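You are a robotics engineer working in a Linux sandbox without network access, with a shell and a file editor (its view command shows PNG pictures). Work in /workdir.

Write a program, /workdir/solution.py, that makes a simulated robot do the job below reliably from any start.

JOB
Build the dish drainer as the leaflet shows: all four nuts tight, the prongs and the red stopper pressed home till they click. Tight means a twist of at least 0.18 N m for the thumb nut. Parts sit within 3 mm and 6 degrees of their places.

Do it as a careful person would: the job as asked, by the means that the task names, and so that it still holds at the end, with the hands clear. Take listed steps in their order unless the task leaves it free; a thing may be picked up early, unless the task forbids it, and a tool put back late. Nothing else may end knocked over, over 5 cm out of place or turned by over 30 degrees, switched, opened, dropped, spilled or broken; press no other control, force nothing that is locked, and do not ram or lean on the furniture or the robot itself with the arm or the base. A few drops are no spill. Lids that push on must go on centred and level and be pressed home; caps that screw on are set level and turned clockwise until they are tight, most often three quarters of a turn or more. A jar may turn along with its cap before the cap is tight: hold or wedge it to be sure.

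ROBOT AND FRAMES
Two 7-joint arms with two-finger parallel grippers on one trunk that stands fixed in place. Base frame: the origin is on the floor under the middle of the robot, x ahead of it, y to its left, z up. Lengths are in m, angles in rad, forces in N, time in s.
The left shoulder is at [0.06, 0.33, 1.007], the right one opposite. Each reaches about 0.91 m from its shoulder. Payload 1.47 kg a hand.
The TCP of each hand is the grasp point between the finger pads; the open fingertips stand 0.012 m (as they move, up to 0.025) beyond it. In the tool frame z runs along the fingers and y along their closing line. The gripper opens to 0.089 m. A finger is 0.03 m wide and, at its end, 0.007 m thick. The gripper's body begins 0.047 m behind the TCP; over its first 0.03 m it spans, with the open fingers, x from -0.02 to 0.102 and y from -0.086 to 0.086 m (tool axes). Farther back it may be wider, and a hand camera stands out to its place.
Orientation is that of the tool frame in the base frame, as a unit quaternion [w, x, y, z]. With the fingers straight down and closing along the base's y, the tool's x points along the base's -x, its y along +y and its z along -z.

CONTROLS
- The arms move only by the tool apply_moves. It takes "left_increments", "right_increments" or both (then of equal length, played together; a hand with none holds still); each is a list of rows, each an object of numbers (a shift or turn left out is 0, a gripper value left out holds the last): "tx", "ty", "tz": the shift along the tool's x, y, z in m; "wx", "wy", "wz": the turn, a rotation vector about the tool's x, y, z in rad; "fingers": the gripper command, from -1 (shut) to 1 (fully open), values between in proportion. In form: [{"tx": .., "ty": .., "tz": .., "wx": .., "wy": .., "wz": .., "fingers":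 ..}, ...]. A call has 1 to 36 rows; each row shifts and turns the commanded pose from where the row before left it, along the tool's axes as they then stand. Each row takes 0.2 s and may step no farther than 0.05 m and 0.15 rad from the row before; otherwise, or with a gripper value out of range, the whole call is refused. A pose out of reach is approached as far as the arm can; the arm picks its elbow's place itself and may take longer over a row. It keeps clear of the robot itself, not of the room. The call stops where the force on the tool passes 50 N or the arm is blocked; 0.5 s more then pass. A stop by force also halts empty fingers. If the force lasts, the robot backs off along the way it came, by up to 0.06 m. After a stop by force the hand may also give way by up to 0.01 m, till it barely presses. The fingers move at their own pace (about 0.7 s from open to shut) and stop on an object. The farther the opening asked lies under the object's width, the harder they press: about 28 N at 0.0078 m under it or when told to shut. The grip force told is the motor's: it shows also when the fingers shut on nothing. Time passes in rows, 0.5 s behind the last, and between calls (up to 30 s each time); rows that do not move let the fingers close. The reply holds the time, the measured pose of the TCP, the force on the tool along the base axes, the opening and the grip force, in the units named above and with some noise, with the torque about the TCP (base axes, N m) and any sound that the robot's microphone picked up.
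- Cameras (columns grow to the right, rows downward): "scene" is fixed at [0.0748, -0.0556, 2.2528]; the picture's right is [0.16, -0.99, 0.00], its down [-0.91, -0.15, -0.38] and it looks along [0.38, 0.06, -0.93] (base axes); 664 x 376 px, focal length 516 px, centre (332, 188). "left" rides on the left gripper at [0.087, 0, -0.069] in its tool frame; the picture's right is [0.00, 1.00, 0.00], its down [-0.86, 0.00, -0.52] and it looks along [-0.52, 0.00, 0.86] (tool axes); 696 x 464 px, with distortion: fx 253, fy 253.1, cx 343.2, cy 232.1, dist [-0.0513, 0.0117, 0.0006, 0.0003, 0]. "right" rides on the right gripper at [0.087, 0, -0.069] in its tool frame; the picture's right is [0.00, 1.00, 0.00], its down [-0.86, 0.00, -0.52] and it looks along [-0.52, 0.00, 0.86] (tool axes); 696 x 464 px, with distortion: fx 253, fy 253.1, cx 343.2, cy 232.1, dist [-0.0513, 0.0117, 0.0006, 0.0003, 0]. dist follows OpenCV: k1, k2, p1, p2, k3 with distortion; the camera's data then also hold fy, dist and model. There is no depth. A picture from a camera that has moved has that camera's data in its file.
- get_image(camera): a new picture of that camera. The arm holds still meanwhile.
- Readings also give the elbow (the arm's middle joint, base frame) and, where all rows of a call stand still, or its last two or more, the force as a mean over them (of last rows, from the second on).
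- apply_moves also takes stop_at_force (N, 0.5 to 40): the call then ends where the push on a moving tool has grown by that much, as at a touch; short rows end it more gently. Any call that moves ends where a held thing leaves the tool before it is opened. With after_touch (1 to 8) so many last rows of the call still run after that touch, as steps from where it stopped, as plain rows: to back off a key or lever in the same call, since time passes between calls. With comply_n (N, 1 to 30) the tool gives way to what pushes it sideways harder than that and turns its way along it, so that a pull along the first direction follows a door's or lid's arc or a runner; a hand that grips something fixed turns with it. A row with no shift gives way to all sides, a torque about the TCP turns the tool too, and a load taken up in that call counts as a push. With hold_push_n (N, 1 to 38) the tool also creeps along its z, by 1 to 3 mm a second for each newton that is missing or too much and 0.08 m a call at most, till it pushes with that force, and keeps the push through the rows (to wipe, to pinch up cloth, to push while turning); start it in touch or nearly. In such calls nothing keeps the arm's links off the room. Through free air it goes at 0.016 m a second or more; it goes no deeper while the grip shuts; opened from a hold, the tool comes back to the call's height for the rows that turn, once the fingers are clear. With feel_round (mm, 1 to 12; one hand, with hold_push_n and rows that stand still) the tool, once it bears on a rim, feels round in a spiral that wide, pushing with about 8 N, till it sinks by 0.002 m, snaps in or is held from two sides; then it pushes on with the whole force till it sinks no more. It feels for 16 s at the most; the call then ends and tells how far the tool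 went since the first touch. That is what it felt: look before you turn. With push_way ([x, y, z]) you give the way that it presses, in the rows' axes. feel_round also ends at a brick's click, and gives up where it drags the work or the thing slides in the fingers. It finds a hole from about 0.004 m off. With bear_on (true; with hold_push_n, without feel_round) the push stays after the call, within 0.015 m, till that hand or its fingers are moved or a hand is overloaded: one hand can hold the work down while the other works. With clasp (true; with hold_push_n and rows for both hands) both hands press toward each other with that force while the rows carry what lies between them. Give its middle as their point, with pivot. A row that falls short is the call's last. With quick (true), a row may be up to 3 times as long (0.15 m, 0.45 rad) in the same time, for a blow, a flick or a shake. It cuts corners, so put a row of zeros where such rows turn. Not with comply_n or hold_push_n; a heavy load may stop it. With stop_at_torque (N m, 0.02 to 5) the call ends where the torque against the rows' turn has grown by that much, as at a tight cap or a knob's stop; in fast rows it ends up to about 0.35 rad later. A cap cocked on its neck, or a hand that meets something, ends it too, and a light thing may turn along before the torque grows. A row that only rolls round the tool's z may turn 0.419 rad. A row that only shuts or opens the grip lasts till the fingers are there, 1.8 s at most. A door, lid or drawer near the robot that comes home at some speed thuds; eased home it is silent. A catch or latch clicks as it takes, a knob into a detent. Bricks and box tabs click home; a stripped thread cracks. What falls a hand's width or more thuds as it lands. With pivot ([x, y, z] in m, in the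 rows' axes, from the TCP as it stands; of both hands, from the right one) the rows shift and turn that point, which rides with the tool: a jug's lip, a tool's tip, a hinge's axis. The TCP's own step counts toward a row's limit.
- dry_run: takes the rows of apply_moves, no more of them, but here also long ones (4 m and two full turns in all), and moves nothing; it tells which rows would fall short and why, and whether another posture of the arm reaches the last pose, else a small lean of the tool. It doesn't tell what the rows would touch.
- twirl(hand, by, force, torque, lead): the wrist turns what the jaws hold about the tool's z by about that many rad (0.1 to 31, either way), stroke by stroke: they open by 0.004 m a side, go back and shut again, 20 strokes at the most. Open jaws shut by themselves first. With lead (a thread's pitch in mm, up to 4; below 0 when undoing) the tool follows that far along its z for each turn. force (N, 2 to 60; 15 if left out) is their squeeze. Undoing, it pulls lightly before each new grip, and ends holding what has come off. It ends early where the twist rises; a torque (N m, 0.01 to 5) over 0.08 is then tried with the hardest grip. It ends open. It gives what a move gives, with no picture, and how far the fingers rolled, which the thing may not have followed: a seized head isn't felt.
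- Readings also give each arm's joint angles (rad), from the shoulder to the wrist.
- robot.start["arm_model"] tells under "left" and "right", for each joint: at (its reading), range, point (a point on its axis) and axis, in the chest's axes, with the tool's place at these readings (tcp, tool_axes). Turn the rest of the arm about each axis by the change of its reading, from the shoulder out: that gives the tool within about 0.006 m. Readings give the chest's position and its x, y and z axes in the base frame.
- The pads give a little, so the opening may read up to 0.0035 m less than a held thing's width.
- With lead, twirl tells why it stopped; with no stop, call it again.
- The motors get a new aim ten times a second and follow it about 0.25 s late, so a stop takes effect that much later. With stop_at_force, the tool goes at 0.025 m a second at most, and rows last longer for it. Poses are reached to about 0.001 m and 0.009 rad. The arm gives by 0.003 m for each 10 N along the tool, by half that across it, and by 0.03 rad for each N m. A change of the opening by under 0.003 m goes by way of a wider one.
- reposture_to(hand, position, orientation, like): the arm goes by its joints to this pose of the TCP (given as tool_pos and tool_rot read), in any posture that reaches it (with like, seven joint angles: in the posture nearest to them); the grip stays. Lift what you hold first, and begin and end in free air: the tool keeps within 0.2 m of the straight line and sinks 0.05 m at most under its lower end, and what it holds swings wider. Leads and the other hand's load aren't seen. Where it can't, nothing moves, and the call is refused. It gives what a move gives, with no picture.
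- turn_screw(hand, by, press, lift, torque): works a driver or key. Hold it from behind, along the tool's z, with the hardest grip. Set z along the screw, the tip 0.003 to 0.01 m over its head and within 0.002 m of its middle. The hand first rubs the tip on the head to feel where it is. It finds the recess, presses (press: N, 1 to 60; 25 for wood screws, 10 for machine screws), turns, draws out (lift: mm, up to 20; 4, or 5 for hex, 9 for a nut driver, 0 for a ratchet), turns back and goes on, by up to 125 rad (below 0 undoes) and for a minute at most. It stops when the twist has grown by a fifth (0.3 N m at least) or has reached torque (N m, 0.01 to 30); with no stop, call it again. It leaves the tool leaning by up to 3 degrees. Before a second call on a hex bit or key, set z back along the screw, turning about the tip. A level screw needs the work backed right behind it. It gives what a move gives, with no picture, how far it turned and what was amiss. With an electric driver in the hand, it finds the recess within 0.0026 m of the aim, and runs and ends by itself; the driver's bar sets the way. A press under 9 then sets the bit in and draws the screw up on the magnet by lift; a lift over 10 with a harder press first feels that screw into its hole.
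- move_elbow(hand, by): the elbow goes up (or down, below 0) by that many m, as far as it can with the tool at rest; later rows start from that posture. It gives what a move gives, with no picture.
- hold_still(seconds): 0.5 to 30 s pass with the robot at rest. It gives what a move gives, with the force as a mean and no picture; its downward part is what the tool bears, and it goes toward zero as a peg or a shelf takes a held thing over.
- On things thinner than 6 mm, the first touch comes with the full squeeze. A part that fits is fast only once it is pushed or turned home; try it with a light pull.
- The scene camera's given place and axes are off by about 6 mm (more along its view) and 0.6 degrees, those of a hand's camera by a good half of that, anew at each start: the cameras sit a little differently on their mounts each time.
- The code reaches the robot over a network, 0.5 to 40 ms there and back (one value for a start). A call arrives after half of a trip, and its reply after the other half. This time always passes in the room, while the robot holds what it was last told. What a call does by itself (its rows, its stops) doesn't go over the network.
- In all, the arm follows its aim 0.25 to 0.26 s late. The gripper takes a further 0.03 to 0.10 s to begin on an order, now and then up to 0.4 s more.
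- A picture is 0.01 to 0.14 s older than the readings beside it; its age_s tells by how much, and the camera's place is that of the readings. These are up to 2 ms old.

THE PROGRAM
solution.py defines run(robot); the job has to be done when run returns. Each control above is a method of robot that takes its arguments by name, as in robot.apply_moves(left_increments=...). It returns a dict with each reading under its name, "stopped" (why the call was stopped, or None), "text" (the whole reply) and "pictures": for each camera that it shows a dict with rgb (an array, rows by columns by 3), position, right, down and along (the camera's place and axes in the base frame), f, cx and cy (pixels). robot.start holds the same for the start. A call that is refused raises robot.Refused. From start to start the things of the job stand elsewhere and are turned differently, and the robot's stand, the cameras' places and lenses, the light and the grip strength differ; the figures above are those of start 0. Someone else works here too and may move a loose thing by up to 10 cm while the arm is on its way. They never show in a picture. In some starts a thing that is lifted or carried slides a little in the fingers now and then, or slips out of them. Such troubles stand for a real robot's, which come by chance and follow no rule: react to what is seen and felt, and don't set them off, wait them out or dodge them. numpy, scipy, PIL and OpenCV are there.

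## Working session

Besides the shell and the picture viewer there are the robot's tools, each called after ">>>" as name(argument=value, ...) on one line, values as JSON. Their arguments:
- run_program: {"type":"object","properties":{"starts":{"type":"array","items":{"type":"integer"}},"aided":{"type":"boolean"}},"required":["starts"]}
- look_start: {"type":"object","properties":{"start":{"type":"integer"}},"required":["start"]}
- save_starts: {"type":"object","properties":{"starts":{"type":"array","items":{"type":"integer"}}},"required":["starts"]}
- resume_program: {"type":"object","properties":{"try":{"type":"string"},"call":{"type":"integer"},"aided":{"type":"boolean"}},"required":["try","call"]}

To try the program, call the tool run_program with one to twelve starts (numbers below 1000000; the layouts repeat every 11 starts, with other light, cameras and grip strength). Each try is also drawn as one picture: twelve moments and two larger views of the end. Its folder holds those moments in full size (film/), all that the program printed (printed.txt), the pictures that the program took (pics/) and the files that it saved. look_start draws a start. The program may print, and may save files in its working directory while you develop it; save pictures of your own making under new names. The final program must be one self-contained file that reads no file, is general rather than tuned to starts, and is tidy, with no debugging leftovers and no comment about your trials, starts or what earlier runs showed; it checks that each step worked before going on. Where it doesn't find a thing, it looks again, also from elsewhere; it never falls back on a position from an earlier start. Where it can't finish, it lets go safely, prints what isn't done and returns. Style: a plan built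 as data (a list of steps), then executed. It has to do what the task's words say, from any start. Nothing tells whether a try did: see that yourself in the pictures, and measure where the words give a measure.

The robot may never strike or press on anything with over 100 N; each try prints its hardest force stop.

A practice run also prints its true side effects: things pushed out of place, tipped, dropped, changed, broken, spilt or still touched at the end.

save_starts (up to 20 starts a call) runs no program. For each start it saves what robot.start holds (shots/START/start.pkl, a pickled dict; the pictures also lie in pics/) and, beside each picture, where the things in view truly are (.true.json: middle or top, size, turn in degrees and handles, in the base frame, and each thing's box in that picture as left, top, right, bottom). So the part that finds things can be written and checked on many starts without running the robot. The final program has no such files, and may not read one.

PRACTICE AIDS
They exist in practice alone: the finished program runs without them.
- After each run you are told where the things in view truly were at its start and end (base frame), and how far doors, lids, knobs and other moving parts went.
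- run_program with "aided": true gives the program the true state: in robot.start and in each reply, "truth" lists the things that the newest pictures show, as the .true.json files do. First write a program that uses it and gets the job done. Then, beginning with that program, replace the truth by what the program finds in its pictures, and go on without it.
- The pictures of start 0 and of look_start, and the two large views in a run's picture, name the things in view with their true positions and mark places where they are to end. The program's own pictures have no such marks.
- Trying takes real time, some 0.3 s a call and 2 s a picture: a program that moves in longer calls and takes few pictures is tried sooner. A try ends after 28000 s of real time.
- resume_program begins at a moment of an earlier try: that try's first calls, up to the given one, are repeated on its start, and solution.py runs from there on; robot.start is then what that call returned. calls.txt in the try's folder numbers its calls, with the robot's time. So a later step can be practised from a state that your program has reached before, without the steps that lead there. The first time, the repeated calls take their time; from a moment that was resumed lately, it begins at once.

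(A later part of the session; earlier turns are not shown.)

```bash
cd /workdir && cat src/f_arm.py src/g_plan.py
```

```text
# ---------------------------------------------------------------------------- arms

UPPER_ARM, FOREARM, FOREARM_KINK = 0.298, 0.351, 0.22
WRIST_BEHIND, WRIST_ASIDE = 0.247, 0.076
WRIST_NEAREST, WRIST_FARTHEST = 0.175, 0.638
ROLL_LIMIT, TWIST_LIMIT = 2.5, 0.35


class Trouble(Exception):
    """A step went wrong in a way that a fresh attempt may mend."""


class Arm:
    """One arm with its gripper and camera. aim is the commanded pose, tool the measured one."""

    def __init__(self, robot, side):
        self.robot, self.side, self.reply = robot, side, robot.start
        self.sign = 1 if side == "left" else -1
        self.shoulder = np.add(robot.start["chest position"], robot.start["arm_model"][side]["point"][0])
        self.rest = tool_pose([0.38, 0.37 * self.sign, TABLE + 0.3], -0.3 * self.sign)
        self.aim = self.tool
        self.camera = Camera()
        self.sounds = ""

    def read(self, name):
        return np.array(self.reply[f"{self.side}_{name}"])

    @property
    def tool(self):
        return pose(self.read("tool_pos"), Rotation.from_quat(np.roll(self.read("tool_rot"), -1)).as_rotvec())

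    @property
    def opening(self):
        return float(self.read("width"))

    @property
    def time(self):
        return self.reply["time"]

    @property
    def clicked(self):
        return "snap" in self.sounds or "click" in self.sounds

    def holds(self, kind):
        return kind.width - 3.5 * MM < self.opening < kind.width + 1.5 * MM

    def look(self):
        return View(self.robot.get_image(camera=self.side)["pictures"][self.side], self.camera, self.opening)

    def wrist(self, tool):
        """Where the wrist's middle joint is, seen from the shoulder."""
        line = tool[:3, 3] - WRIST_BEHIND * tool[:3, 2] - self.shoulder
        return line - WRIST_ASIDE * unit(line - line @ tool[:3, 2] * tool[:3, 2])

    def bearing(self, tool):
        x, y, _ = self.wrist(tool)
        return np.arctan2(y, x)

    def stretch(self, tool):
        return norm(self.wrist(tool))

    def bend(self, tool):
        """The angle between forearm and tool, below 0 if the wrist is bent backward. Near 0, the arm flails."""
        stretch = self.stretch(tool)
        slope = np.arccos((FOREARM ** 2 + stretch ** 2 - UPPER_ARM ** 2) / (2 * FOREARM * stretch)) + FOREARM_KINK \
            - np.arcsin(self.wrist(tool)[2] / stretch)
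        along, aside, up = tool[:3, 2] @ (spin(self.bearing(tool)) @ pose(rotvec=(0, slope, 0)))[:3, :3]
        return np.copysign(np.arccos(along), 0.7 * abs(aside) - up)

    def roll(self, tool):
        """About how far the last joint stands from its middle."""
        x, y, _ = (tool[:3, 3] - self.shoulder) @ tool[:3, :3]
        return np.arctan2(y, x)

    def reaches(self, tool):
        return (WRIST_NEAREST < self.stretch(tool) < WRIST_FARTHEST and abs(self.roll(tool)) < ROLL_LIMIT
                and self.sign * (tool[1, 3] + 0.1 * tool[1, 0]) > -0.12 - 0.25 * tool[0, 3]
                and self.sign * self.bearing(tool) > -1.0 and self.bend(tool) > -0.15)

    def strain(self, tool):
        return 0.1 * self.roll(tool) ** 2 + 30 * max(self.stretch(tool) - 0.6, 0) + 15 * max(0.3 - self.bend(tool), 0)

    def between(self, start, goal, step=0.045):
        """Poses a row apart that lead to goal without winding up the wrist or leaving the arm's reach."""
        ends = []
        for tool in (start, goal):
            yaw, pitch, bank = Rotation.from_matrix(tool[:3, :3] * [1, -1, -1]).as_euler("ZYX")
            bearing = self.bearing(tool)
            ends.append(np.r_[tool[:3, 3] - self.shoulder, bearing + wrap(yaw - bearing), pitch, bank])
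        change = ends[1] - ends[0]
        count = int(max(norm(change[:3]) / step, np.abs(change[3:]).sum() / 0.14)) + 1
        nearest = min(norm(ends[0][:2]), norm(ends[1][:2]), 0.28)
        farthest, poses = max(self.stretch(start), self.stretch(goal), WRIST_FARTHEST - 10 * MM), []
        for state in np.linspace(*ends, count + 1)[1:]:
            state[0] = max(state[0], np.sqrt(max(nearest ** 2 - state[1] ** 2, 0)))
            tool = tool_pose(state[:3] + self.shoulder, state[3], -state[4]) @ pose(rotvec=(state[5], 0, 0))
            poses.append(shift(*unit(self.wrist(tool)[:2]) * min(farthest - self.stretch(tool), 0)) @ tool)
        longest = norm(np.diff([tool[:3, 3] for tool in [start] + poses], axis=0)).max()
        return poses if longest < 0.049 else self.between(start, goal, 0.8 * step)

    def send(self, rows, aim, **options):
        """Plays rows that lead to aim, and tells whether they were stopped or fell short."""
        self.reply = self.robot.apply_moves(**{f"{self.side}_increments": rows}, **options)
        self.sounds += str(self.reply.get("heard", ""))
        short = bool(self.reply["stopped"]) or "out of reach" in self.reply["text"]
        self.aim = self.tool if short else aim
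        return short

    def follow(self, poses, opening=None, **options):
        for first in range(0, len(poses), 36):
            rows, aim = [], self.aim
            for goal in poses[first:first + 36]:
                change, aim = inverse(aim) @ goal, goal
                values = np.r_[change[:3, 3], rotvec_of(change)].round(7).tolist()
                rows.append(dict(zip(("tx", "ty", "tz", "wx", "wy", "wz"), values)))
            if opening is not None:
                rows[0].update(fingers_row(opening))
            if self.send(rows, aim, **options):
                return True
        return False

    def go(self, goal, opening=None):
        """Moves through free air."""
        for _ in range(4):
            short = self.follow(self.between(self.aim, goal) + [goal], opening)
            if not short or norm(difference(goal, self.tool) * [1, 1, 1, 0.1, 0.1, 0.1]) < 5 * MM:
                return
            if self.reply["stopped"]:
                break
        raise Trouble(f"the {self.side} arm fell short: {self.reply['stopped'] or 'out of reach'}")

    def settle(self, goal, heights=(5 * MM, 2.5 * MM, 0.0)):
        """Comes down on goal in small steps, each of which takes out most of the remaining error."""
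        for height in heights:
            error = difference(shift(z=height) @ goal, self.tool) * [0.8, 0.8, 1, 0.8, 0.8, 0.8]
            self.follow(self.between(self.aim, nudged(self.aim, error)))

    def feel(self, goal, force, step=2 * MM):
        """Moves slowly toward goal and tells whether something pushed back on the way."""
        return self.follow(self.between(self.aim, goal, step), stop_at_force=force)

    def descend(self, goal):
        """Moves down through air that ought to be free."""
        if self.feel(goal, 8, 10 * MM) and norm(difference(goal, self.tool)[:3]) > 4 * MM:
            raise Trouble(f"the {self.side} hand was stopped on its way down")

    def pull(self, height):
        """Rises gently and tells whether the load came free."""
        goal = shift(z=height) @ self.aim
        return any(not self.feel(goal, 3.5, 3 * MM) for _ in range(2)) and self.read("force")[2] > -4

    def twist(self, angle, step=0.4, **options):
        """Rolls the tool clockwise about its own axis and tells whether that was stopped."""
        count = int(abs(angle) / step) + 1
        return self.follow([self.aim @ spin(angle * (row + 1) / count) for row in range(count)], **options)

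    def grip(self, opening):
        self.send([fingers_row(opening)], self.aim)

    def untwist(self):
        """Turns the upper arm back toward the plane of the arm, or the elbow would swing out sideways."""
        joints = self.read("joint angles")
        if abs(joints[2]) < TWIST_LIMIT:
            return
        joints[[0, 2]] = -self.sign * self.bearing(self.tool), 0.0
        try:
            self.reply = self.robot.reposture_to(hand=self.side, position=self.read("tool_pos").tolist(),
                                                 orientation=self.read("tool_rot").tolist(), like=joints.tolist())
        except self.robot.Refused:
            return
        self.aim = self.tool


def fingers_row(opening):
    return {"fingers": float(np.clip(2 * opening / FULLY_OPEN - 1, -1, 1))}


# ---------------------------------------------------------------------------- choosing grips and ways

CARRY_HEIGHT = TABLE + 0.125
RELEASE_GAP = 5 * MM
FLUTE = np.pi / 6
Carry = namedtuple("Carry", "cost arm thing grip opening target")


def lattice(corners, spacing):
    """Points on the faces of a block whose corners are ordered as box() orders them."""
    block = corners.reshape(2, 2, 2, 3)
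    for axis in range(3):
        count = int(norm(np.diff(block, axis=axis)).max() / spacing) + 2
        block = np.linspace(block.take(0, axis), block.take(1, axis), count, axis=axis)
    surface = np.ones(block.shape[:3], bool)
    surface[1:-1, 1:-1, 1:-1] = False
    return block[surface]


@lru_cache(maxsize=64)
def gripper_points(opening):
    """Points on the fingers, the gripper's body, the camera and the wrist, in tool axes."""
    fingers = finger_blocks(opening)
    body = [box((-38, 38), (-66, 66), (-150, -58)) * MM, box((38, 120), (-25, 25), (-110, -54)) * MM]
    return np.vstack([lattice(block, 4 * MM) for block in fingers[:2]]
                     + [lattice(block, 9 * MM) for block in fingers[2:] + body]
                     + [lattice(box((-50, 50), (-50, 50), (-300, -150)) * MM, 30 * MM)])


def raised(tool, points):
    """The tool's pose, lifted until these points on it pass over everything that stands on the table."""
    return shift(z=max(0.0, CARRY_HEIGHT - apply(tool, points)[:, 2].min())) @ tool


def backed_off(tool, height):
    """The tool's pose, lifted by height in the plane of the finger pads."""
    way = UP - tool[2, 1] * tool[:3, 1]
    return shift(*height * way / way[2]) @ tool


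def best_turn(world, obstacles, arm, kind, frame, grip, opening):
    """Of the turns that leave a part at frame looking the same, the one that suits the grip best, and its cost."""
    best, first = (np.inf, None), 0.0 if kind.period else np.arctan2(-frame[2, 0], frame[2, 1])
    for turn in first + np.arange(0, 2 * np.pi - 0.01, kind.period or np.pi / 12):
        tool = frame @ spin(turn) @ grip
        high = shift(z=CARRY_HEIGHT - frame[2, 3]) @ tool
        if tool[2, 2] < -0.3 and abs(tool[2, 1]) < 0.6 and arm.reaches(tool) and arm.reaches(high):
            room = world.room(obstacles, apply(tool, gripper_points(opening)))
            cost = (np.inf, 8, 3, 1, 0.3, 0)[room] + max(arm.strain(tool), arm.strain(high))
            best = min(best, (cost, spin(turn)), key=lambda option: option[0])
    return best


def plan_carry(world, arms, thing, target, obstacles=None):
    """The easiest way for one arm to take a thing to target, or None. grip is the tool's pose in the thing's frame."""
    kind, best = thing.kind, None
    obstacles = world.obstacles([thing]) if obstacles is None else obstacles
    options = [(effort + extra, grip, kind.width + 2 * gap)
               for effort, grip in kind.grips(thing.fallen) for extra, gap in ((0, kind.gap), (1.5, kind.gap / 2))]
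    for (effort, grip, opening), arm in product(sorted(options, key=lambda option: option[0]), arms):
        if best and effort > best.cost:
            break
        taking, take = best_turn(world, obstacles, arm, kind, thing.frame, grip, opening)
        if take is None:
            continue
        leaving, leave = best_turn(world, obstacles, arm, kind, target, grip, kind.width + 2 * RELEASE_GAP)
        if leave is not None and (best is None or effort + taking + leaving < best.cost):
            best = Carry(effort + taking + leaving, arm, thing, take @ grip, opening, target @ leave @ inverse(take))
    return best


def free_places(world, thing, near, keep_out=()):
    """Poses where a thing can stand with room around it, the nearest to the given point first."""
    heights = world.heights([thing])
    taken = ((heights > world.floor + 1 * MM) | (world.table == 0)).astype(np.uint8)
    for corners in keep_out:
        world.paint(taken, corners, 1)
    room = cv2.distanceTransform(1 - taken, cv2.DIST_L2, 3) * world.grid.cell
    spots = box(np.arange(0.25, 0.8, 0.02), np.arange(-0.5, 0.5, 0.02), [TABLE])
    places = []
    for spot in spots[np.argsort(norm(spots[:, :2] - near[:2]))]:
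        for yaw in (0, np.pi / 2) if thing.kind.period else (0,):
            place = upright((*spot[:2], world.floor_at(spot) + 4 * MM), yaw)
            spare = world.grid.read(room, apply(place, thing.kind.inside)).min()
            if spare > 30 * MM and all(norm(spot - other[:3, 3]) > 0.05 for other in places):
                places.append(place)
    return places


def plan_move(world, arms, thing, near, keep_out=(), onward=None):
    """A carry that stands a thing on a free place, from which it can be taken to onward if that is given, or None.

    If a fallen thing can't be stood up in one go, it is laid where it can."""
    obstacles, places = world.obstacles([thing]), free_places(world, thing, near, keep_out)[:25]
    stages = [(place, onward) for place in places]
    if thing.fallen:
        lying = Thing(thing.kind, pose(rotvec=(min(tilt_of(thing.frame), 1.6), 0, 0)))
        rest = shift(*-lying.middle[:2], -np.vstack(lying.pieces)[:, 2].min()) @ lying.frame
        stages += [(place @ spin(yaw) @ rest, place) for place in places[:12] for yaw in np.arange(8) * np.pi / 4]
    options = []
    for place, goal in stages:
        first = plan_carry(world, arms, thing, place, obstacles)
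        second = first and (first if goal is None else plan_carry(world, arms, Thing(thing.kind, place), goal, obstacles))
        if second:
            options.append((first.cost + second.cost, first))
            if options[-1][0] < 8 or len(options) == 12:
                break
    return min(options, key=lambda option: option[0], default=(0, None))[1]


def plan_strokes(world, arm, nut):
    """The widest range of yaws, in whole flutes, through which the arm can turn a nut: where it starts, and its size."""
    obstacles, points = world.obstacles([nut]), gripper_points(NUT.width + 2 * RELEASE_GAP)
    centre = nut.position + (4.5 * MM + fingertip(NUT.width)) * UP
    best, run = (0.0, 0), 0
    for yaw in arm.bearing(tool_pose(centre, 0)) + FLUTE * np.arange(-4.5, 5):
        tool = tool_pose(centre, yaw)
        free = arm.reaches(shift(z=0.04) @ tool) and world.room(obstacles, apply(tool, points)) >= 4
        run = run + 1 if free else 0
        if run - 1 > best[1]:
            best = yaw, run - 1
    return tool_pose(centre, best[0]), best[1] * FLUTE


def plan_hoop_grip(world, arms, hoop, busy):
    """An arm, and a grip in the hoop's frame, that has the pads upright on both sides of the hoop's bar."""
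    obstacles, options = world.obstacles([thing for thing in world.parts if thing.kind is HOOP]), []
    for arm, lean in product(arms, HOOP.leans):
        grip = tool_pose(HOOP.top * UP, 0, lean) @ shift(z=HOOP.grip_depth - fingertip(HOOP.width))
        cost, turn = best_turn(world, obstacles, arm, HOOP, hoop.frame, grip, HOOP.width + 2 * RELEASE_GAP)
        if turn is not None:
            options.append((cost + 2.5 * abs(lean) + (arm is not busy), arm, turn @ grip))
    if not options:
        raise Trouble("no hand can get at the hoop")
    return min(options, key=lambda option: option[0])[1:]


def within_reach(arms, base, spare):
    """Whether an upright hand reaches every stud and rail of a base at this pose."""
    spots = apply(base, [(x, y, 0.11) for x, y in np.vstack([BASE.studs, BASE.rails])])
    return all(any(arm.stretch(tool_pose(spot, 0)) < WRIST_FARTHEST - spare for arm in arms) for spot in spots)


def plan_drag(world, arms):
    """Where the base has to stand to be within reach, as far as there is room."""
    frame, rim = world.base.frame, BASE.edges[0]
    while not within_reach(arms, frame, 6 * MM):
        nearer = shift(x=-5 * MM) @ frame
        if world.grid.read(world.ground, apply(nearer, rim)).max() > TABLE + 1 * MM \
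                or not world.grid.read(world.table, apply(nearer, 0.78 * rim)).all():
            break
        frame = nearer
    return frame


def plan_rim_grip(world, arms, goal, opening):
    """An arm, and a grip on the base's near rim in the base's frame, that can slide the base to goal."""
    obstacles, options = world.obstacles(), []
    out = min(circle(4), key=lambda side: world.base.frame[0, :3] @ side)
    for offset in np.arange(-0.09, 0.1, 0.015):
        point = out * (np.r_[BASE.half, 0] - 1.5 * MM) + offset * np.cross(UP, out) + (11 * MM + fingertip(0.004)) * UP
        for side in (-1, 1):
            grip = tool_pose(point, np.arctan2(out[1], out[0]) + side * np.pi / 2)
            room = world.room(obstacles, apply(world.base.frame @ grip, gripper_points(opening)))
            options += [(10 * abs(offset) - room, arm, grip) for arm in arms if room
                        and all(arm.reaches(shift(z=0.11) @ frame @ grip) for frame in (world.base.frame, goal))]
    if not options:
        raise Trouble("no hand can get at the base's rim")
    return min(options, key=lambda option: option[0])[1:]
```

```bash
cd /workdir && head -c 29000 src/h_job.py
```

```text
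# ---------------------------------------------------------------------------- the work

SURVEY = [(0.38, 0.36, 0.0, 0.35), (0.52, 0.34, 1.5, 0.45), (0.64, 0.33, 0.0, 0.5), (0.55, 0.22, -1.5, 0.2)]
FROM_ABOVE = [(-1.5, 0.1, 0.3), (-0.5, 0.55, 0.3), (0.5, 0.2, 0.3), (1.5, 0.4, 0.3)]
FROM_ASIDE = [(2.2, -0.3, 0.24), (0.75, -0.2, 0.22), (-0.75, -0.2, 0.22), (-2.2, -0.3, 0.24)]
PECKS = np.vstack([np.zeros((2, 3)), 1.5 * MM * circle(6), 3 * MM * circle(10)])
SLIDES = [pose((x * MM, 0, z * MM), (0, turn, 0)) for x in (-7, 0, 7) for z in (-7, 0, 7) for turn in (-0.14, 0, 0.14)]
SLIDE_SPREAD = np.array([5 * MM, 0.7 * MM, 5 * MM, 0.02, 0.1, 0.003])
SEAT_SPREAD = np.array([1.5 * MM, 1.5 * MM, 1 * MM, 0.03, 0.03, 0.01])
TOUCH_FORCE, WEDGE_TORQUE, FRESH_TIME = 4, 0.1, 90
SEATING_TORQUE, TIGHT_TORQUES = 0.1, (0.25, 0.3)


def shows_seated(thing, view):
    """Whether the view shows a part in its seat; if so, notes how it sits there."""
    sightings = []
    for slant in [pose()] if thing.kind is NUT and thing.fixed else thing.kind.slants:
        wanted = Thing(thing.kind, thing.frame @ slant)
        sighting = fit(Thing(thing.kind, wanted.frame), [view], SEAT_SPREAD)
        if sighting.match > 0.5 and norm(sighting.middle - wanted.middle) < 3 * MM \
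                and tilt_of(inverse(wanted.frame) @ sighting.frame) < 0.06:
            sightings.append(sighting)
    if sightings:
        thing.slant = inverse(thing.frame) @ max(sightings, key=lambda sighting: sighting.match).frame
    return bool(sightings)


class Builder:
    """Carries out the steps.

    busy is the arm at work, load the thing in its hand, hold that thing's pose in the tool's frame and origin the
    pose it was taken from. doubts are places that need another look."""

    def __init__(self, robot):
        self.arms = [Arm(robot, "left"), Arm(robot, "right")]
        self.world, self.doubts = World(), []
        self.busy = self.load = self.hold = self.origin = None

    # ------------------------------------------------------------------------ moving

    def bulk(self, arm):
        """Points on the hand and on what it holds, in tool axes."""
        points = gripper_points(round(arm.opening, 2))
        return points if self.load is None else np.vstack([points, apply(self.hold, np.vstack(self.load.kind.pieces))])

    def rise(self, arm):
        lift = raised(arm.aim, self.bulk(arm))[2, 3] - arm.aim[2, 3]
        if lift > 3 * MM:
            arm.go(shift(z=lift) @ arm.aim if self.load else backed_off(arm.aim, lift))

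    def travel(self, arm, goal, opening=None):
        """Goes up and across to above goal, round the leaflet if need be, once the other arm is out of the way."""
        if self.busy not in (arm, None):
            self.travel(self.busy, self.busy.rest)
        self.busy = arm
        points = self.bulk(arm) if opening is None else np.vstack([self.bulk(arm), gripper_points(opening)])
        start, end, obstacles = raised(arm.aim, points), raised(goal, points), self.world.obstacles([self.load])
        for back in np.arange(0, 0.4, 0.05):
            limit = max(start[0, 3], end[0, 3]) - back
            stops = [start] + [shift(x=limit - tool[0, 3]) @ tool for tool in (start, end) if tool[0, 3] > limit] + [end]
            way = [tool for pair in zip(stops, stops[1:]) for tool in arm.between(*pair)]
            rooms = [self.world.room(obstacles, apply(tool, points)) for tool in way]
            if min(rooms) >= min(rooms[0], rooms[-1]):
                break
        self.rise(arm)
        for stop in stops[1:]:
            for tool in arm.between(arm.aim, stop)[::-6][::-1]:
                arm.untwist()
                arm.go(raised(tool, points), opening)
        arm.untwist()

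    def withdraw(self):
        if self.busy:
            self.travel(self.busy, self.busy.rest)
        self.busy = None

    # ------------------------------------------------------------------------ looking

    def look_over_table(self, arm):
        views = []
        for x, y, yaw, lean in SURVEY:
            self.travel(arm, tool_pose((x, y * arm.sign, TABLE + 0.33), yaw * arm.sign, lean), FULLY_OPEN)
            views.append(arm.look())
        return views

    def look_around(self, point, sides, arm=None):
        """Pictures of a point from sides given as turn, lean and distance, or from as near as the arm can safely get."""
        arm = arm or max(self.arms, key=lambda arm: arm.sign * point[1] + 0.15 * (arm is self.busy))
        obstacles, views = self.world.obstacles(), []
        for turn, lean, distance in sides:
            tool = tool_pose(point, arm.bearing(tool_pose(point, 0)) + turn * arm.sign, lean)
            tool = tool @ shift(*-apply(CAMERA_IN_TOOL, (0, -0.25 * distance, distance)))
            tool = raised(tool, gripper_points(FULLY_OPEN))
            retreat = (arm.rest[:3, 3] + (0.1, 0, -0.1) - tool[:3, 3]) / 12
            for _ in range(12):
                if arm.reaches(tool) and arm.bend(tool) > 0.2 \
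                        and self.world.room(obstacles, apply(tool, gripper_points(FULLY_OPEN))) == len(MARGINS):
                    self.travel(arm, tool, FULLY_OPEN)
                    views.append(arm.look())
                    break
                tool = shift(*retreat) @ tool
        return views

    def find_base(self, views, cameras=()):
        """Searches the views for the base, and calibrates the given cameras on it."""
        options = []
        for thing in sweep(BASE, views, WORK_AREA, TABLE, 4):
            for camera in cameras:
                camera.mount = np.eye(4)
            fit(thing, views, reaches=(8, 8, 6, 6, 4, 3, 2), cameras=cameras)
            options.append((thing, [camera.mount for camera in cameras]))
        base, mounts = max(options, key=lambda option: option[0].match, default=(None, []))
        if base is None or base.match < BASE.least_match:
            raise Trouble("the base wasn't found")
        for camera, mount in zip(cameras, mounts):
            camera.mount = mount
        self.world.base = base
        self.world.move_base(base.frame)

    def check_base(self, view):
        """Follows the base if it has shifted a little."""
        world = self.world
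        hidden_by = [thing for thing in world.parts if thing.seat is not None or thing is self.load]
        for spread, reaches in ((0.4, (4, 3, 2, 2)), (2, (16, 14, 12, 10) + WIDE_REACHES)):
            base = fit(Thing(BASE, world.base.frame), [view], spread * BASE.spread, None, reaches, hidden_by)
            if base.match > BASE.least_match:
                world.move_base(base.frame)
                return
        world.base.match = 0.0
        raise Trouble("the base isn't where it was")

    def check_load(self, arm, view):
        """Measures how the load sits in the fingers."""
        thing, kind, tool = self.load, self.load.kind, arm.tool
        if not arm.holds(kind):
            raise Trouble(f"the {kind.name} slipped out of the fingers")
        pads, thing.frame = tool @ shift(z=12 * MM), tool @ self.hold
        sighting = fit(Thing(kind, thing.frame), [view], kind.play, pads, (6, 4, 3, 2, 2))
        if sighting.match < 0.75:
            slid = max((fit(Thing(kind, pads @ slide @ inverse(pads) @ thing.frame), [view], SLIDE_SPREAD, pads, WIDE_REACHES)
                        for slide in SLIDES), key=lambda option: option.match)
            sighting = slid if slid.match > sighting.match + 0.2 else sighting
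        moved, self.hold = norm(sighting.middle - thing.middle), inverse(tool) @ sighting.frame
        thing.frame = sighting.frame
        if sighting.match < 0.4 or kind.small and (moved > 2 * MM or tilt_of(thing.frame) > 0.07):
            raise Trouble(f"the {kind.name} slid in the fingers")

    def lose(self, thing):
        """Forgets a thing, so that it is looked for anew."""
        self.world.parts.remove(thing)
        self.doubts.append(np.r_[thing.middle[:2], TABLE])

    def relocate(self, thing, view):
        """Makes sure that a loose thing is still where it was."""
        sighting = fit(Thing(thing.kind, thing.frame), [view], 0.4 * thing.kind.spread)
        if sighting.match < thing.kind.least_match:
            self.lose(thing)
            raise Trouble(f"the {thing.kind.name} isn't where it was")
        thing.frame = sighting.frame

    def confirm(self, things, views):
        """Makes sure that things sit in their seats; looks from more sides before it doubts that."""
        for sides in ([], FROM_ABOVE, FROM_ASIDE):
            for view in self.look_around(things[0].middle, sides) or views:
                self.check_base(view)
                things = [thing for thing in things if not shows_seated(thing, view)]
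            if not things:
                return
        for thing in things:
            self.lose(thing)
        raise Trouble(f"a {things[0].kind.name} isn't in its place")

    # ------------------------------------------------------------------------ taking and putting

    def pick_up(self, carry):
        """Comes down on a thing in two stages, making sure at each that it is still there, and grips it."""
        arm, thing, world = carry.arm, carry.thing, self.world
        self.travel(arm, backed_off(thing.frame @ carry.grip, 30 * MM), carry.opening)
        self.relocate(thing, arm.look())
        tool = thing.frame @ carry.grip
        over = np.vstack(thing.pieces)[:, 2].max() + 8 * MM - apply(tool, gripper_points(carry.opening))[:, 2].min()
        arm.descend(backed_off(tool, over))
        self.relocate(thing, arm.look())
        tool = thing.frame @ carry.grip
        arm.settle(backed_off(tool, over - 4 * MM), [0])
        if arm.feel(backed_off(arm.aim, tool[2, 3] - arm.tool[2, 3]), TOUCH_FORCE + 1, 4 * MM) \
                and arm.tool[2, 3] > tool[2, 3] + 3 * MM:
            for finger in finger_blocks(carry.opening)[:2]:
                world.note_bump(apply(arm.tool, finger[:4]))
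            self.lose(thing)
            raise Trouble(f"the fingers met something beside the {thing.kind.name}")
        arm.grip(0.0)
        if not arm.holds(thing.kind):
            arm.grip(carry.opening)
            self.lose(thing)
            raise Trouble(f"the fingers missed the {thing.kind.name}")
        self.load, self.hold, self.origin = thing, inverse(arm.tool) @ thing.frame, thing.frame
        self.hold[1, 3] -= (self.hold @ carry.grip)[1, 3]
        if not arm.pull(30 * MM):
            raise Trouble(f"the {thing.kind.name} didn't come free")

    def let_go(self, arm):
        self.load.frame = arm.tool @ self.hold
        arm.grip(self.load.kind.width + 2 * RELEASE_GAP)
        self.load = None
        self.rise(arm)

    def set_down(self, arm, place):
        """Lowers the load on a place; a hoop is worked back into its holder."""
        thing = self.load
        if thing.kind is HOOP:
            place = shift(z=-10 * MM) @ upright(apply(place, 10 * MM * UP), yaw_of(place))
        tool = place @ inverse(self.hold)
        self.travel(arm, tool)
        arm.descend(shift(z=35 * MM) @ tool)
        for offset in PECKS:
            arm.settle(shift(*offset + 25 * MM * UP) @ tool)
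            arm.feel(shift(z=-40 * MM) @ arm.aim, TOUCH_FORCE, 3 * MM)
            if thing.kind is not HOOP or arm.tool[2, 3] < tool[2, 3] + 6 * MM:
                break
        self.let_go(arm)
        thing.examined, thing.match = False, min(thing.match, 0.7)
        if thing.kind is not HOOP and not thing.fallen:
            thing.frame = upright((*thing.position[:2], self.world.floor_at(thing.position)), yaw_of(thing.frame))

    def move_aside(self, thing, near, keep_out=(), onward=None):
        """Puts a thing on a free place, and tells whether there was a way to."""
        carry = plan_move(self.world, self.arms, thing, near, keep_out, onward)
        if carry:
            self.pick_up(carry)
            self.origin = carry.target
            self.set_down(carry.arm, carry.target)
        return bool(carry)

    def make_way(self, thing, target):
        """Moves a neighbour that keeps the hands from a thing, or else stands the thing where it is handier."""
        world = self.world
        for other in world.parts:
            if other.seat is None and other.kind is not HOOP and 0 < norm(other.position - thing.position) < 0.2 \
                    and not thing.fallen and plan_carry(world, self.arms, thing, target, world.obstacles([thing, other])):
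                return self.move_aside(other, other.position, [thing.position + 0.16 * circle(12)])
        return thing.kind is not HOOP and self.move_aside(thing, (thing.position + (0.45, 0, 0)) / 2, onward=target)

    def gather(self, kind):
        """The loose parts of a kind, after a search if there are none and a closer look at any that is unclear."""
        world = self.world
        if not world.loose(kind):
            world.update([view for arm in self.arms for view in self.look_over_table(arm)], WORK_AREA)
        for side in (0, 0.3, -0.3):
            if not world.loose(kind):
                world.update(self.look_around(world.base.position + (0, side, 0), FROM_ABOVE + FROM_ASIDE), WORK_AREA)
        for thing in world.loose(kind):
            if not thing.examined and (thing.match < kind.sure_match or thing.fallen):
                views = self.look_around(thing.middle, FROM_ASIDE + FROM_ABOVE[:1])
                thing.examined, thing.match = True, 0.0
                world.update(views, around(thing.middle, 0.15), [kind])
        return world.loose(kind)

    def choose(self, kind, seat):
        """Plans to bring a part to its seat: one that is already there but sits badly, or else the handiest."""
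        world = self.world
        target = Thing(kind, world.base.frame @ seat)
        for _ in range(5):
            things = self.gather(kind)
            if not things:
                raise Trouble(f"no loose {kind.name} was found")
            things = [thing for thing in things if norm(thing.position - target.position) < 12 * MM] or things
            carries = [plan_carry(world, self.arms, thing, target.frame) for thing in things if not thing.fallen]
            if any(carries):
                return min(filter(None, carries), key=lambda carry: carry.cost)
            if not any(self.make_way(thing, target.frame) for thing in things):
                break
        raise Trouble(f"no hand can bring a {kind.name} to its place")

    def insert(self, arm, seat):
        """Lines the load up over its seat by sight and lowers it by touch; tries close by if it meets the edge."""
        kind, world = self.load.kind, self.world
        mount = Thing(SOCKETS, world.base.frame)

        def goal(height):
            return mount.frame @ shift(z=height) @ seat @ inverse(self.hold)

        def height():
            return (inverse(mount.frame @ seat) @ arm.tool @ self.hold)[2, 3]

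        def line_up():
            view = arm.look()
            self.check_load(arm, view)
            self.check_base(view)
            mount.frame = world.base.frame
            if kind is HOOP:
                fit(mount, [view], reaches=(3, 2, 2), hidden_by=[thing for thing in world.parts if thing.kind is HOOP])

        def home():
            return arm.clicked if kind.clicks else height() < kind.slack

        self.travel(arm, goal(0))
        line_up()
        arm.descend(goal(kind.entry + 11 * MM))
        arm.sounds = ""
        for offset in PECKS:
            line_up()
            arm.settle(shift(*offset) @ goal(kind.entry + 3 * MM))
            if not arm.feel(shift(z=-height() - 8 * MM) @ arm.aim, TOUCH_FORCE):
                raise Trouble(f"the {kind.name} met nothing at its place")
            if kind.press and height() < kind.entry - 2.5 * MM and not home():
                arm.feel(shift(z=-height() - 8 * MM) @ arm.aim, kind.press, 1.5 * MM)
            if home() and arm.holds(kind):
                return
            if not arm.pull(kind.entry + 11 * MM - height()):
                break
        raise Trouble(f"the {kind.name} wouldn't go into its place")

    def free_hand(self):
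        """After a trouble, puts the load back or else down, and lifts the open hand clear."""
        arm, thing = self.busy, self.load
        if thing and arm.holds(thing.kind):
            place, self.origin = self.origin, None
            if place is not None and arm.pull(20 * MM):
                self.set_down(arm, place)
                return
            arm.feel(shift(z=TABLE - (arm.tool @ self.hold)[2, 3]) @ arm.aim, TOUCH_FORCE, 5 * MM)
        if thing:
            self.let_go(arm)
            self.lose(thing)
        elif arm:
            if arm.read("finger_force") > 5:
                arm.grip(arm.opening + 2 * RELEASE_GAP)
            self.rise(arm)

    def recover(self):
        """Frees the hand, and looks again wherever something was amiss."""
        world = self.world
        self.free_hand()
        if world.base and not world.base.match:
            self.find_base(self.look_around(world.base.position, FROM_ABOVE + FROM_ASIDE))
        while self.doubts:
            point = self.doubts.pop()
            self.doubts = [other for other in self.doubts if norm(other - point) > 0.1]
            world.update(self.look_around(point, FROM_ABOVE + FROM_ASIDE), around(point, 0.3))

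    # ------------------------------------------------------------------------ the steps; each passes over what is done

    def survey(self):
        """Looks the table over with both hands, calibrates their cameras on the base and finds the parts."""
        world, views = self.world, []
        if world.parts:
            return
        self.withdraw()
        cameras = [arm.camera for arm in self.arms]
        for arm in self.arms:
            inward = spin(-arm.sign * max(arm.sign * arm.bearing(arm.aim) + 0.1, 0))
            ahead = shift(*arm.shoulder) @ inward @ shift(*-arm.shoulder) @ arm.aim
            arm.go(shift(z=arm.rest[2, 3] - ahead[2, 3]) @ ahead, FULLY_OPEN)
            arm.go(arm.rest)
        for arm in self.arms:
            views += self.look_over_table(arm)
            balance_colours(arm.camera, views[-len(SURVEY):])
        self.find_base(views, cameras)
        leaflets = [thing for thing in sweep(LEAFLET, views, WORK_AREA, TABLE, 8) if abs(yaw_of(thing.frame)) < 1]
        if not leaflets:
            raise Trouble("the leaflet wasn't found")
        world.leaflet = fit(leaflets[0], views)
        for arm in self.arms[::-1]:
            views += self.look_around(world.base.position, FROM_ABOVE, arm)
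        fit(world.base, views, reaches=WIDE_REACHES, cameras=cameras)
        for kinds in ([RAIL], PARTS):
            world.parts = []
            world.update(views, WORK_AREA, kinds)
            world.map_table(views)

    def draw_near(self):
        """Slides the base nearer by its rim if its far studs are out of an upright hand's reach."""
        world = self.world
        if all(world.seated(seat) and world.seated(seat).fixed for seat in SEATS[NUT]) \
                or within_reach(self.arms, world.base.frame, 2 * MM):
            return
        goal = Thing(BASE, plan_drag(world, self.arms))
        if norm(goal.position - world.base.position) < 4 * MM:
            return
        for thing in [thing for thing in world.parts if thing.seat is None]:
            if max(cv2.pointPolygonTest(goal.footprint, corner.tolist(), True) for corner in thing.footprint) > -0.02:
                if not self.move_aside(thing, thing.position, [goal.footprint]):
                    raise Trouble(f"a {thing.kind.name} is in the base's way")
        opening = 22 * MM
        arm, grip = plan_rim_grip(world, self.arms, goal.frame, opening)
        self.travel(arm, world.base.frame @ grip, opening)
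        self.check_base(arm.look())
        arm.descend(shift(z=20 * MM) @ world.base.frame @ grip)
        if arm.feel(world.base.frame @ grip, TOUCH_FORCE + 1, 4 * MM):
            raise Trouble("the fingers met something beside the base's rim")
        arm.grip(0.0)
        arm.feel(shift(*goal.position - world.base.position) @ arm.aim, 15, 5 * MM)
        world.move_base(shift(*(arm.tool[:2, 3] - (world.base.frame @ grip)[:2, 3])) @ world.base.frame)
        arm.grip(opening)
        self.rise(arm)
        self.check_base(arm.look())
        if norm(goal.position - world.base.position) > 8 * MM:
            raise Trouble("the base didn't follow the hand")

    def fit_part(self, kind, seat):
        """Brings a part to its seat."""
        world = self.world
        if world.seated(seat):
            return
        carry = self.choose(kind, seat)
        turned_seat = inverse(world.base.frame) @ carry.target
        self.pick_up(carry)
        self.insert(carry.arm, turned_seat)
        self.let_go(carry.arm)
        carry.thing.seat = seat
        self.confirm([carry.thing], [carry.arm.look()])

    def tighten(self, seat):
        """Runs a nut down stroke by stroke until it bears each of the test torques."""
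        world, opening = self.world, NUT.width + 2 * RELEASE_GAP
        nut = world.seated(seat)
        if nut.fixed:
            return
        arm = max(self.arms, key=lambda arm: plan_strokes(world, arm, nut)[1] + 0.6 * (arm is self.busy))
        start, stroke = plan_strokes(world, arm, nut)
        if not stroke:
            raise Trouble("no hand has room to turn the nut")
        grip = inverse(nut.frame) @ start
        self.travel(arm, start, opening)
        self.check_base(arm.look())
        arm.descend(shift(z=28 * MM) @ nut.frame @ grip)
        arm.settle(nut.frame @ grip, np.array([22, 12, 6, 3, 0]) * MM)
        start, turned, tests = arm.aim, 0.0, None
        while tests != []:
            arm.grip(0.0)
            if not arm.holds(NUT) or turned > 20 * np.pi:
                self.lose(nut)
                raise Trouble("the nut doesn't run down its stud")
            before = arm.roll(arm.tool)
            if tests is None:
                tests = list(TIGHT_TORQUES) if arm.twist(stroke, stop_at_torque=SEATING_TORQUE) else None
            else:
                tests = tests[1:] if arm.twist(min(stroke, 2 * FLUTE), 0.04, stop_at_torque=tests[0]) else None
            angle = before - arm.roll(arm.tool)
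            turned += angle
            arm.grip(opening)
            if tests != []:
                arm.twist(-angle)
                arm.go(start)
        self.rise(arm)
        self.confirm([nut], [arm.look()])
        nut.fixed = arm.time

    def straighten(self, seat):
        """Stands a hoop upright and turns it between loose fingers till its legs bear on opposite sides of their holes.

        The holes are wide and only friction keeps a hoop from leaning, so this is done anew once it has stood a while."""
        hoop, bar = self.world.seated(seat), HOOP.top * UP
        if hoop.fixed and max(arm.time for arm in self.arms) - hoop.fixed < FRESH_TIME:
            return
        arm, grip = plan_hoop_grip(self.world, self.arms, hoop, self.busy)
        self.travel(arm, hoop.frame @ grip, HOOP.width + 2 * RELEASE_GAP)
        self.confirm([hoop], [arm.look()])
        over = shift(*apply(hoop.frame @ hoop.slant, bar)[:2] - apply(hoop.frame, bar)[:2]) @ hoop.frame @ grip
        self.travel(arm, over, HOOP.width + 2 * RELEASE_GAP)
        if arm.feel(over, TOUCH_FORCE, 5 * MM):
            raise Trouble("the fingers met something beside the hoop")
        arm.follow(arm.between(arm.aim, shift(z=2.5 * MM) @ hoop.frame @ grip, 4 * MM), 8 * MM)
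        arm.settle(hoop.frame @ grip, [0])
        centre = shift(*apply(arm.aim @ inverse(grip), bar))
        arm.follow([centre @ spin(angle) @ inverse(centre) @ arm.aim for angle in np.r_[0.04, 0.08:0.2:0.008]],
                   stop_at_torque=WEDGE_TORQUE)
        arm.grip(HOOP.width + 2 * RELEASE_GAP)
        self.rise(arm)
        self.confirm([hoop], [arm.look()])
        if tilt_of(hoop.slant) > 0.04:
            raise Trouble("the hoop still leans")
        hoop.fixed = arm.time

    def inspect(self):
        """Makes sure that every part still sits in its place."""
        self.confirm(list(self.world.parts), [])


# ---------------------------------------------------------------------------- the plan

Step = namedtuple("Step", "label action arguments")
ATTEMPTS = 8


def assembly_plan():
    steps = [Step("finding the parts", Builder.survey, ()), Step("bringing the base within reach", Builder.draw_near, ())]
    straightening = []
    for kind, seats in SEATS.items():
        for number, seat in enumerate(seats, 1):
            name = f"{kind.name} {number} of {len(seats)}"
            steps.append(Step(f"fitting {name}", Builder.fit_part, (kind, seat)))
            if kind is NUT:
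                steps.append(Step(f"tightening {name}", Builder.tighten, (seat,)))
            if kind is HOOP:
                straightening.append(Step(f"straightening {name}", Builder.straighten, (seat,)))
                steps += straightening[-1:] + (straightening if seat is seats[-1] else [])
    return [*steps, Step("checking the drainer", Builder.inspect, ()), *straightening,
            Step("taking the hands away", Builder.withdraw, ())]


def run(robot):
    """Works through the plan; after a trouble it recovers and begins again with the first step that isn't done."""
    builder, plan, troubles = Builder(robot), assembly_plan(), Counter()
    number = 0
    while troubles[number] < ATTEMPTS:
        try:
            builder.recover()
            for number, step in enumerate(plan):
                step.action(builder, *step.arguments)
            print("The dish drainer is built.")
            return
        except (Trouble, robot.Refused) as trouble:
            print(f"Trouble in {plan[number].label}: {trouble}")
            troubles[number] += 1
    for action in (builder.free_hand, builder.free_hand, builder.withdraw):
        with suppress(Trouble, robot.Refused):
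            action()
    print("Not done: " + ", ".join(step.label for step in plan[number:]))
```

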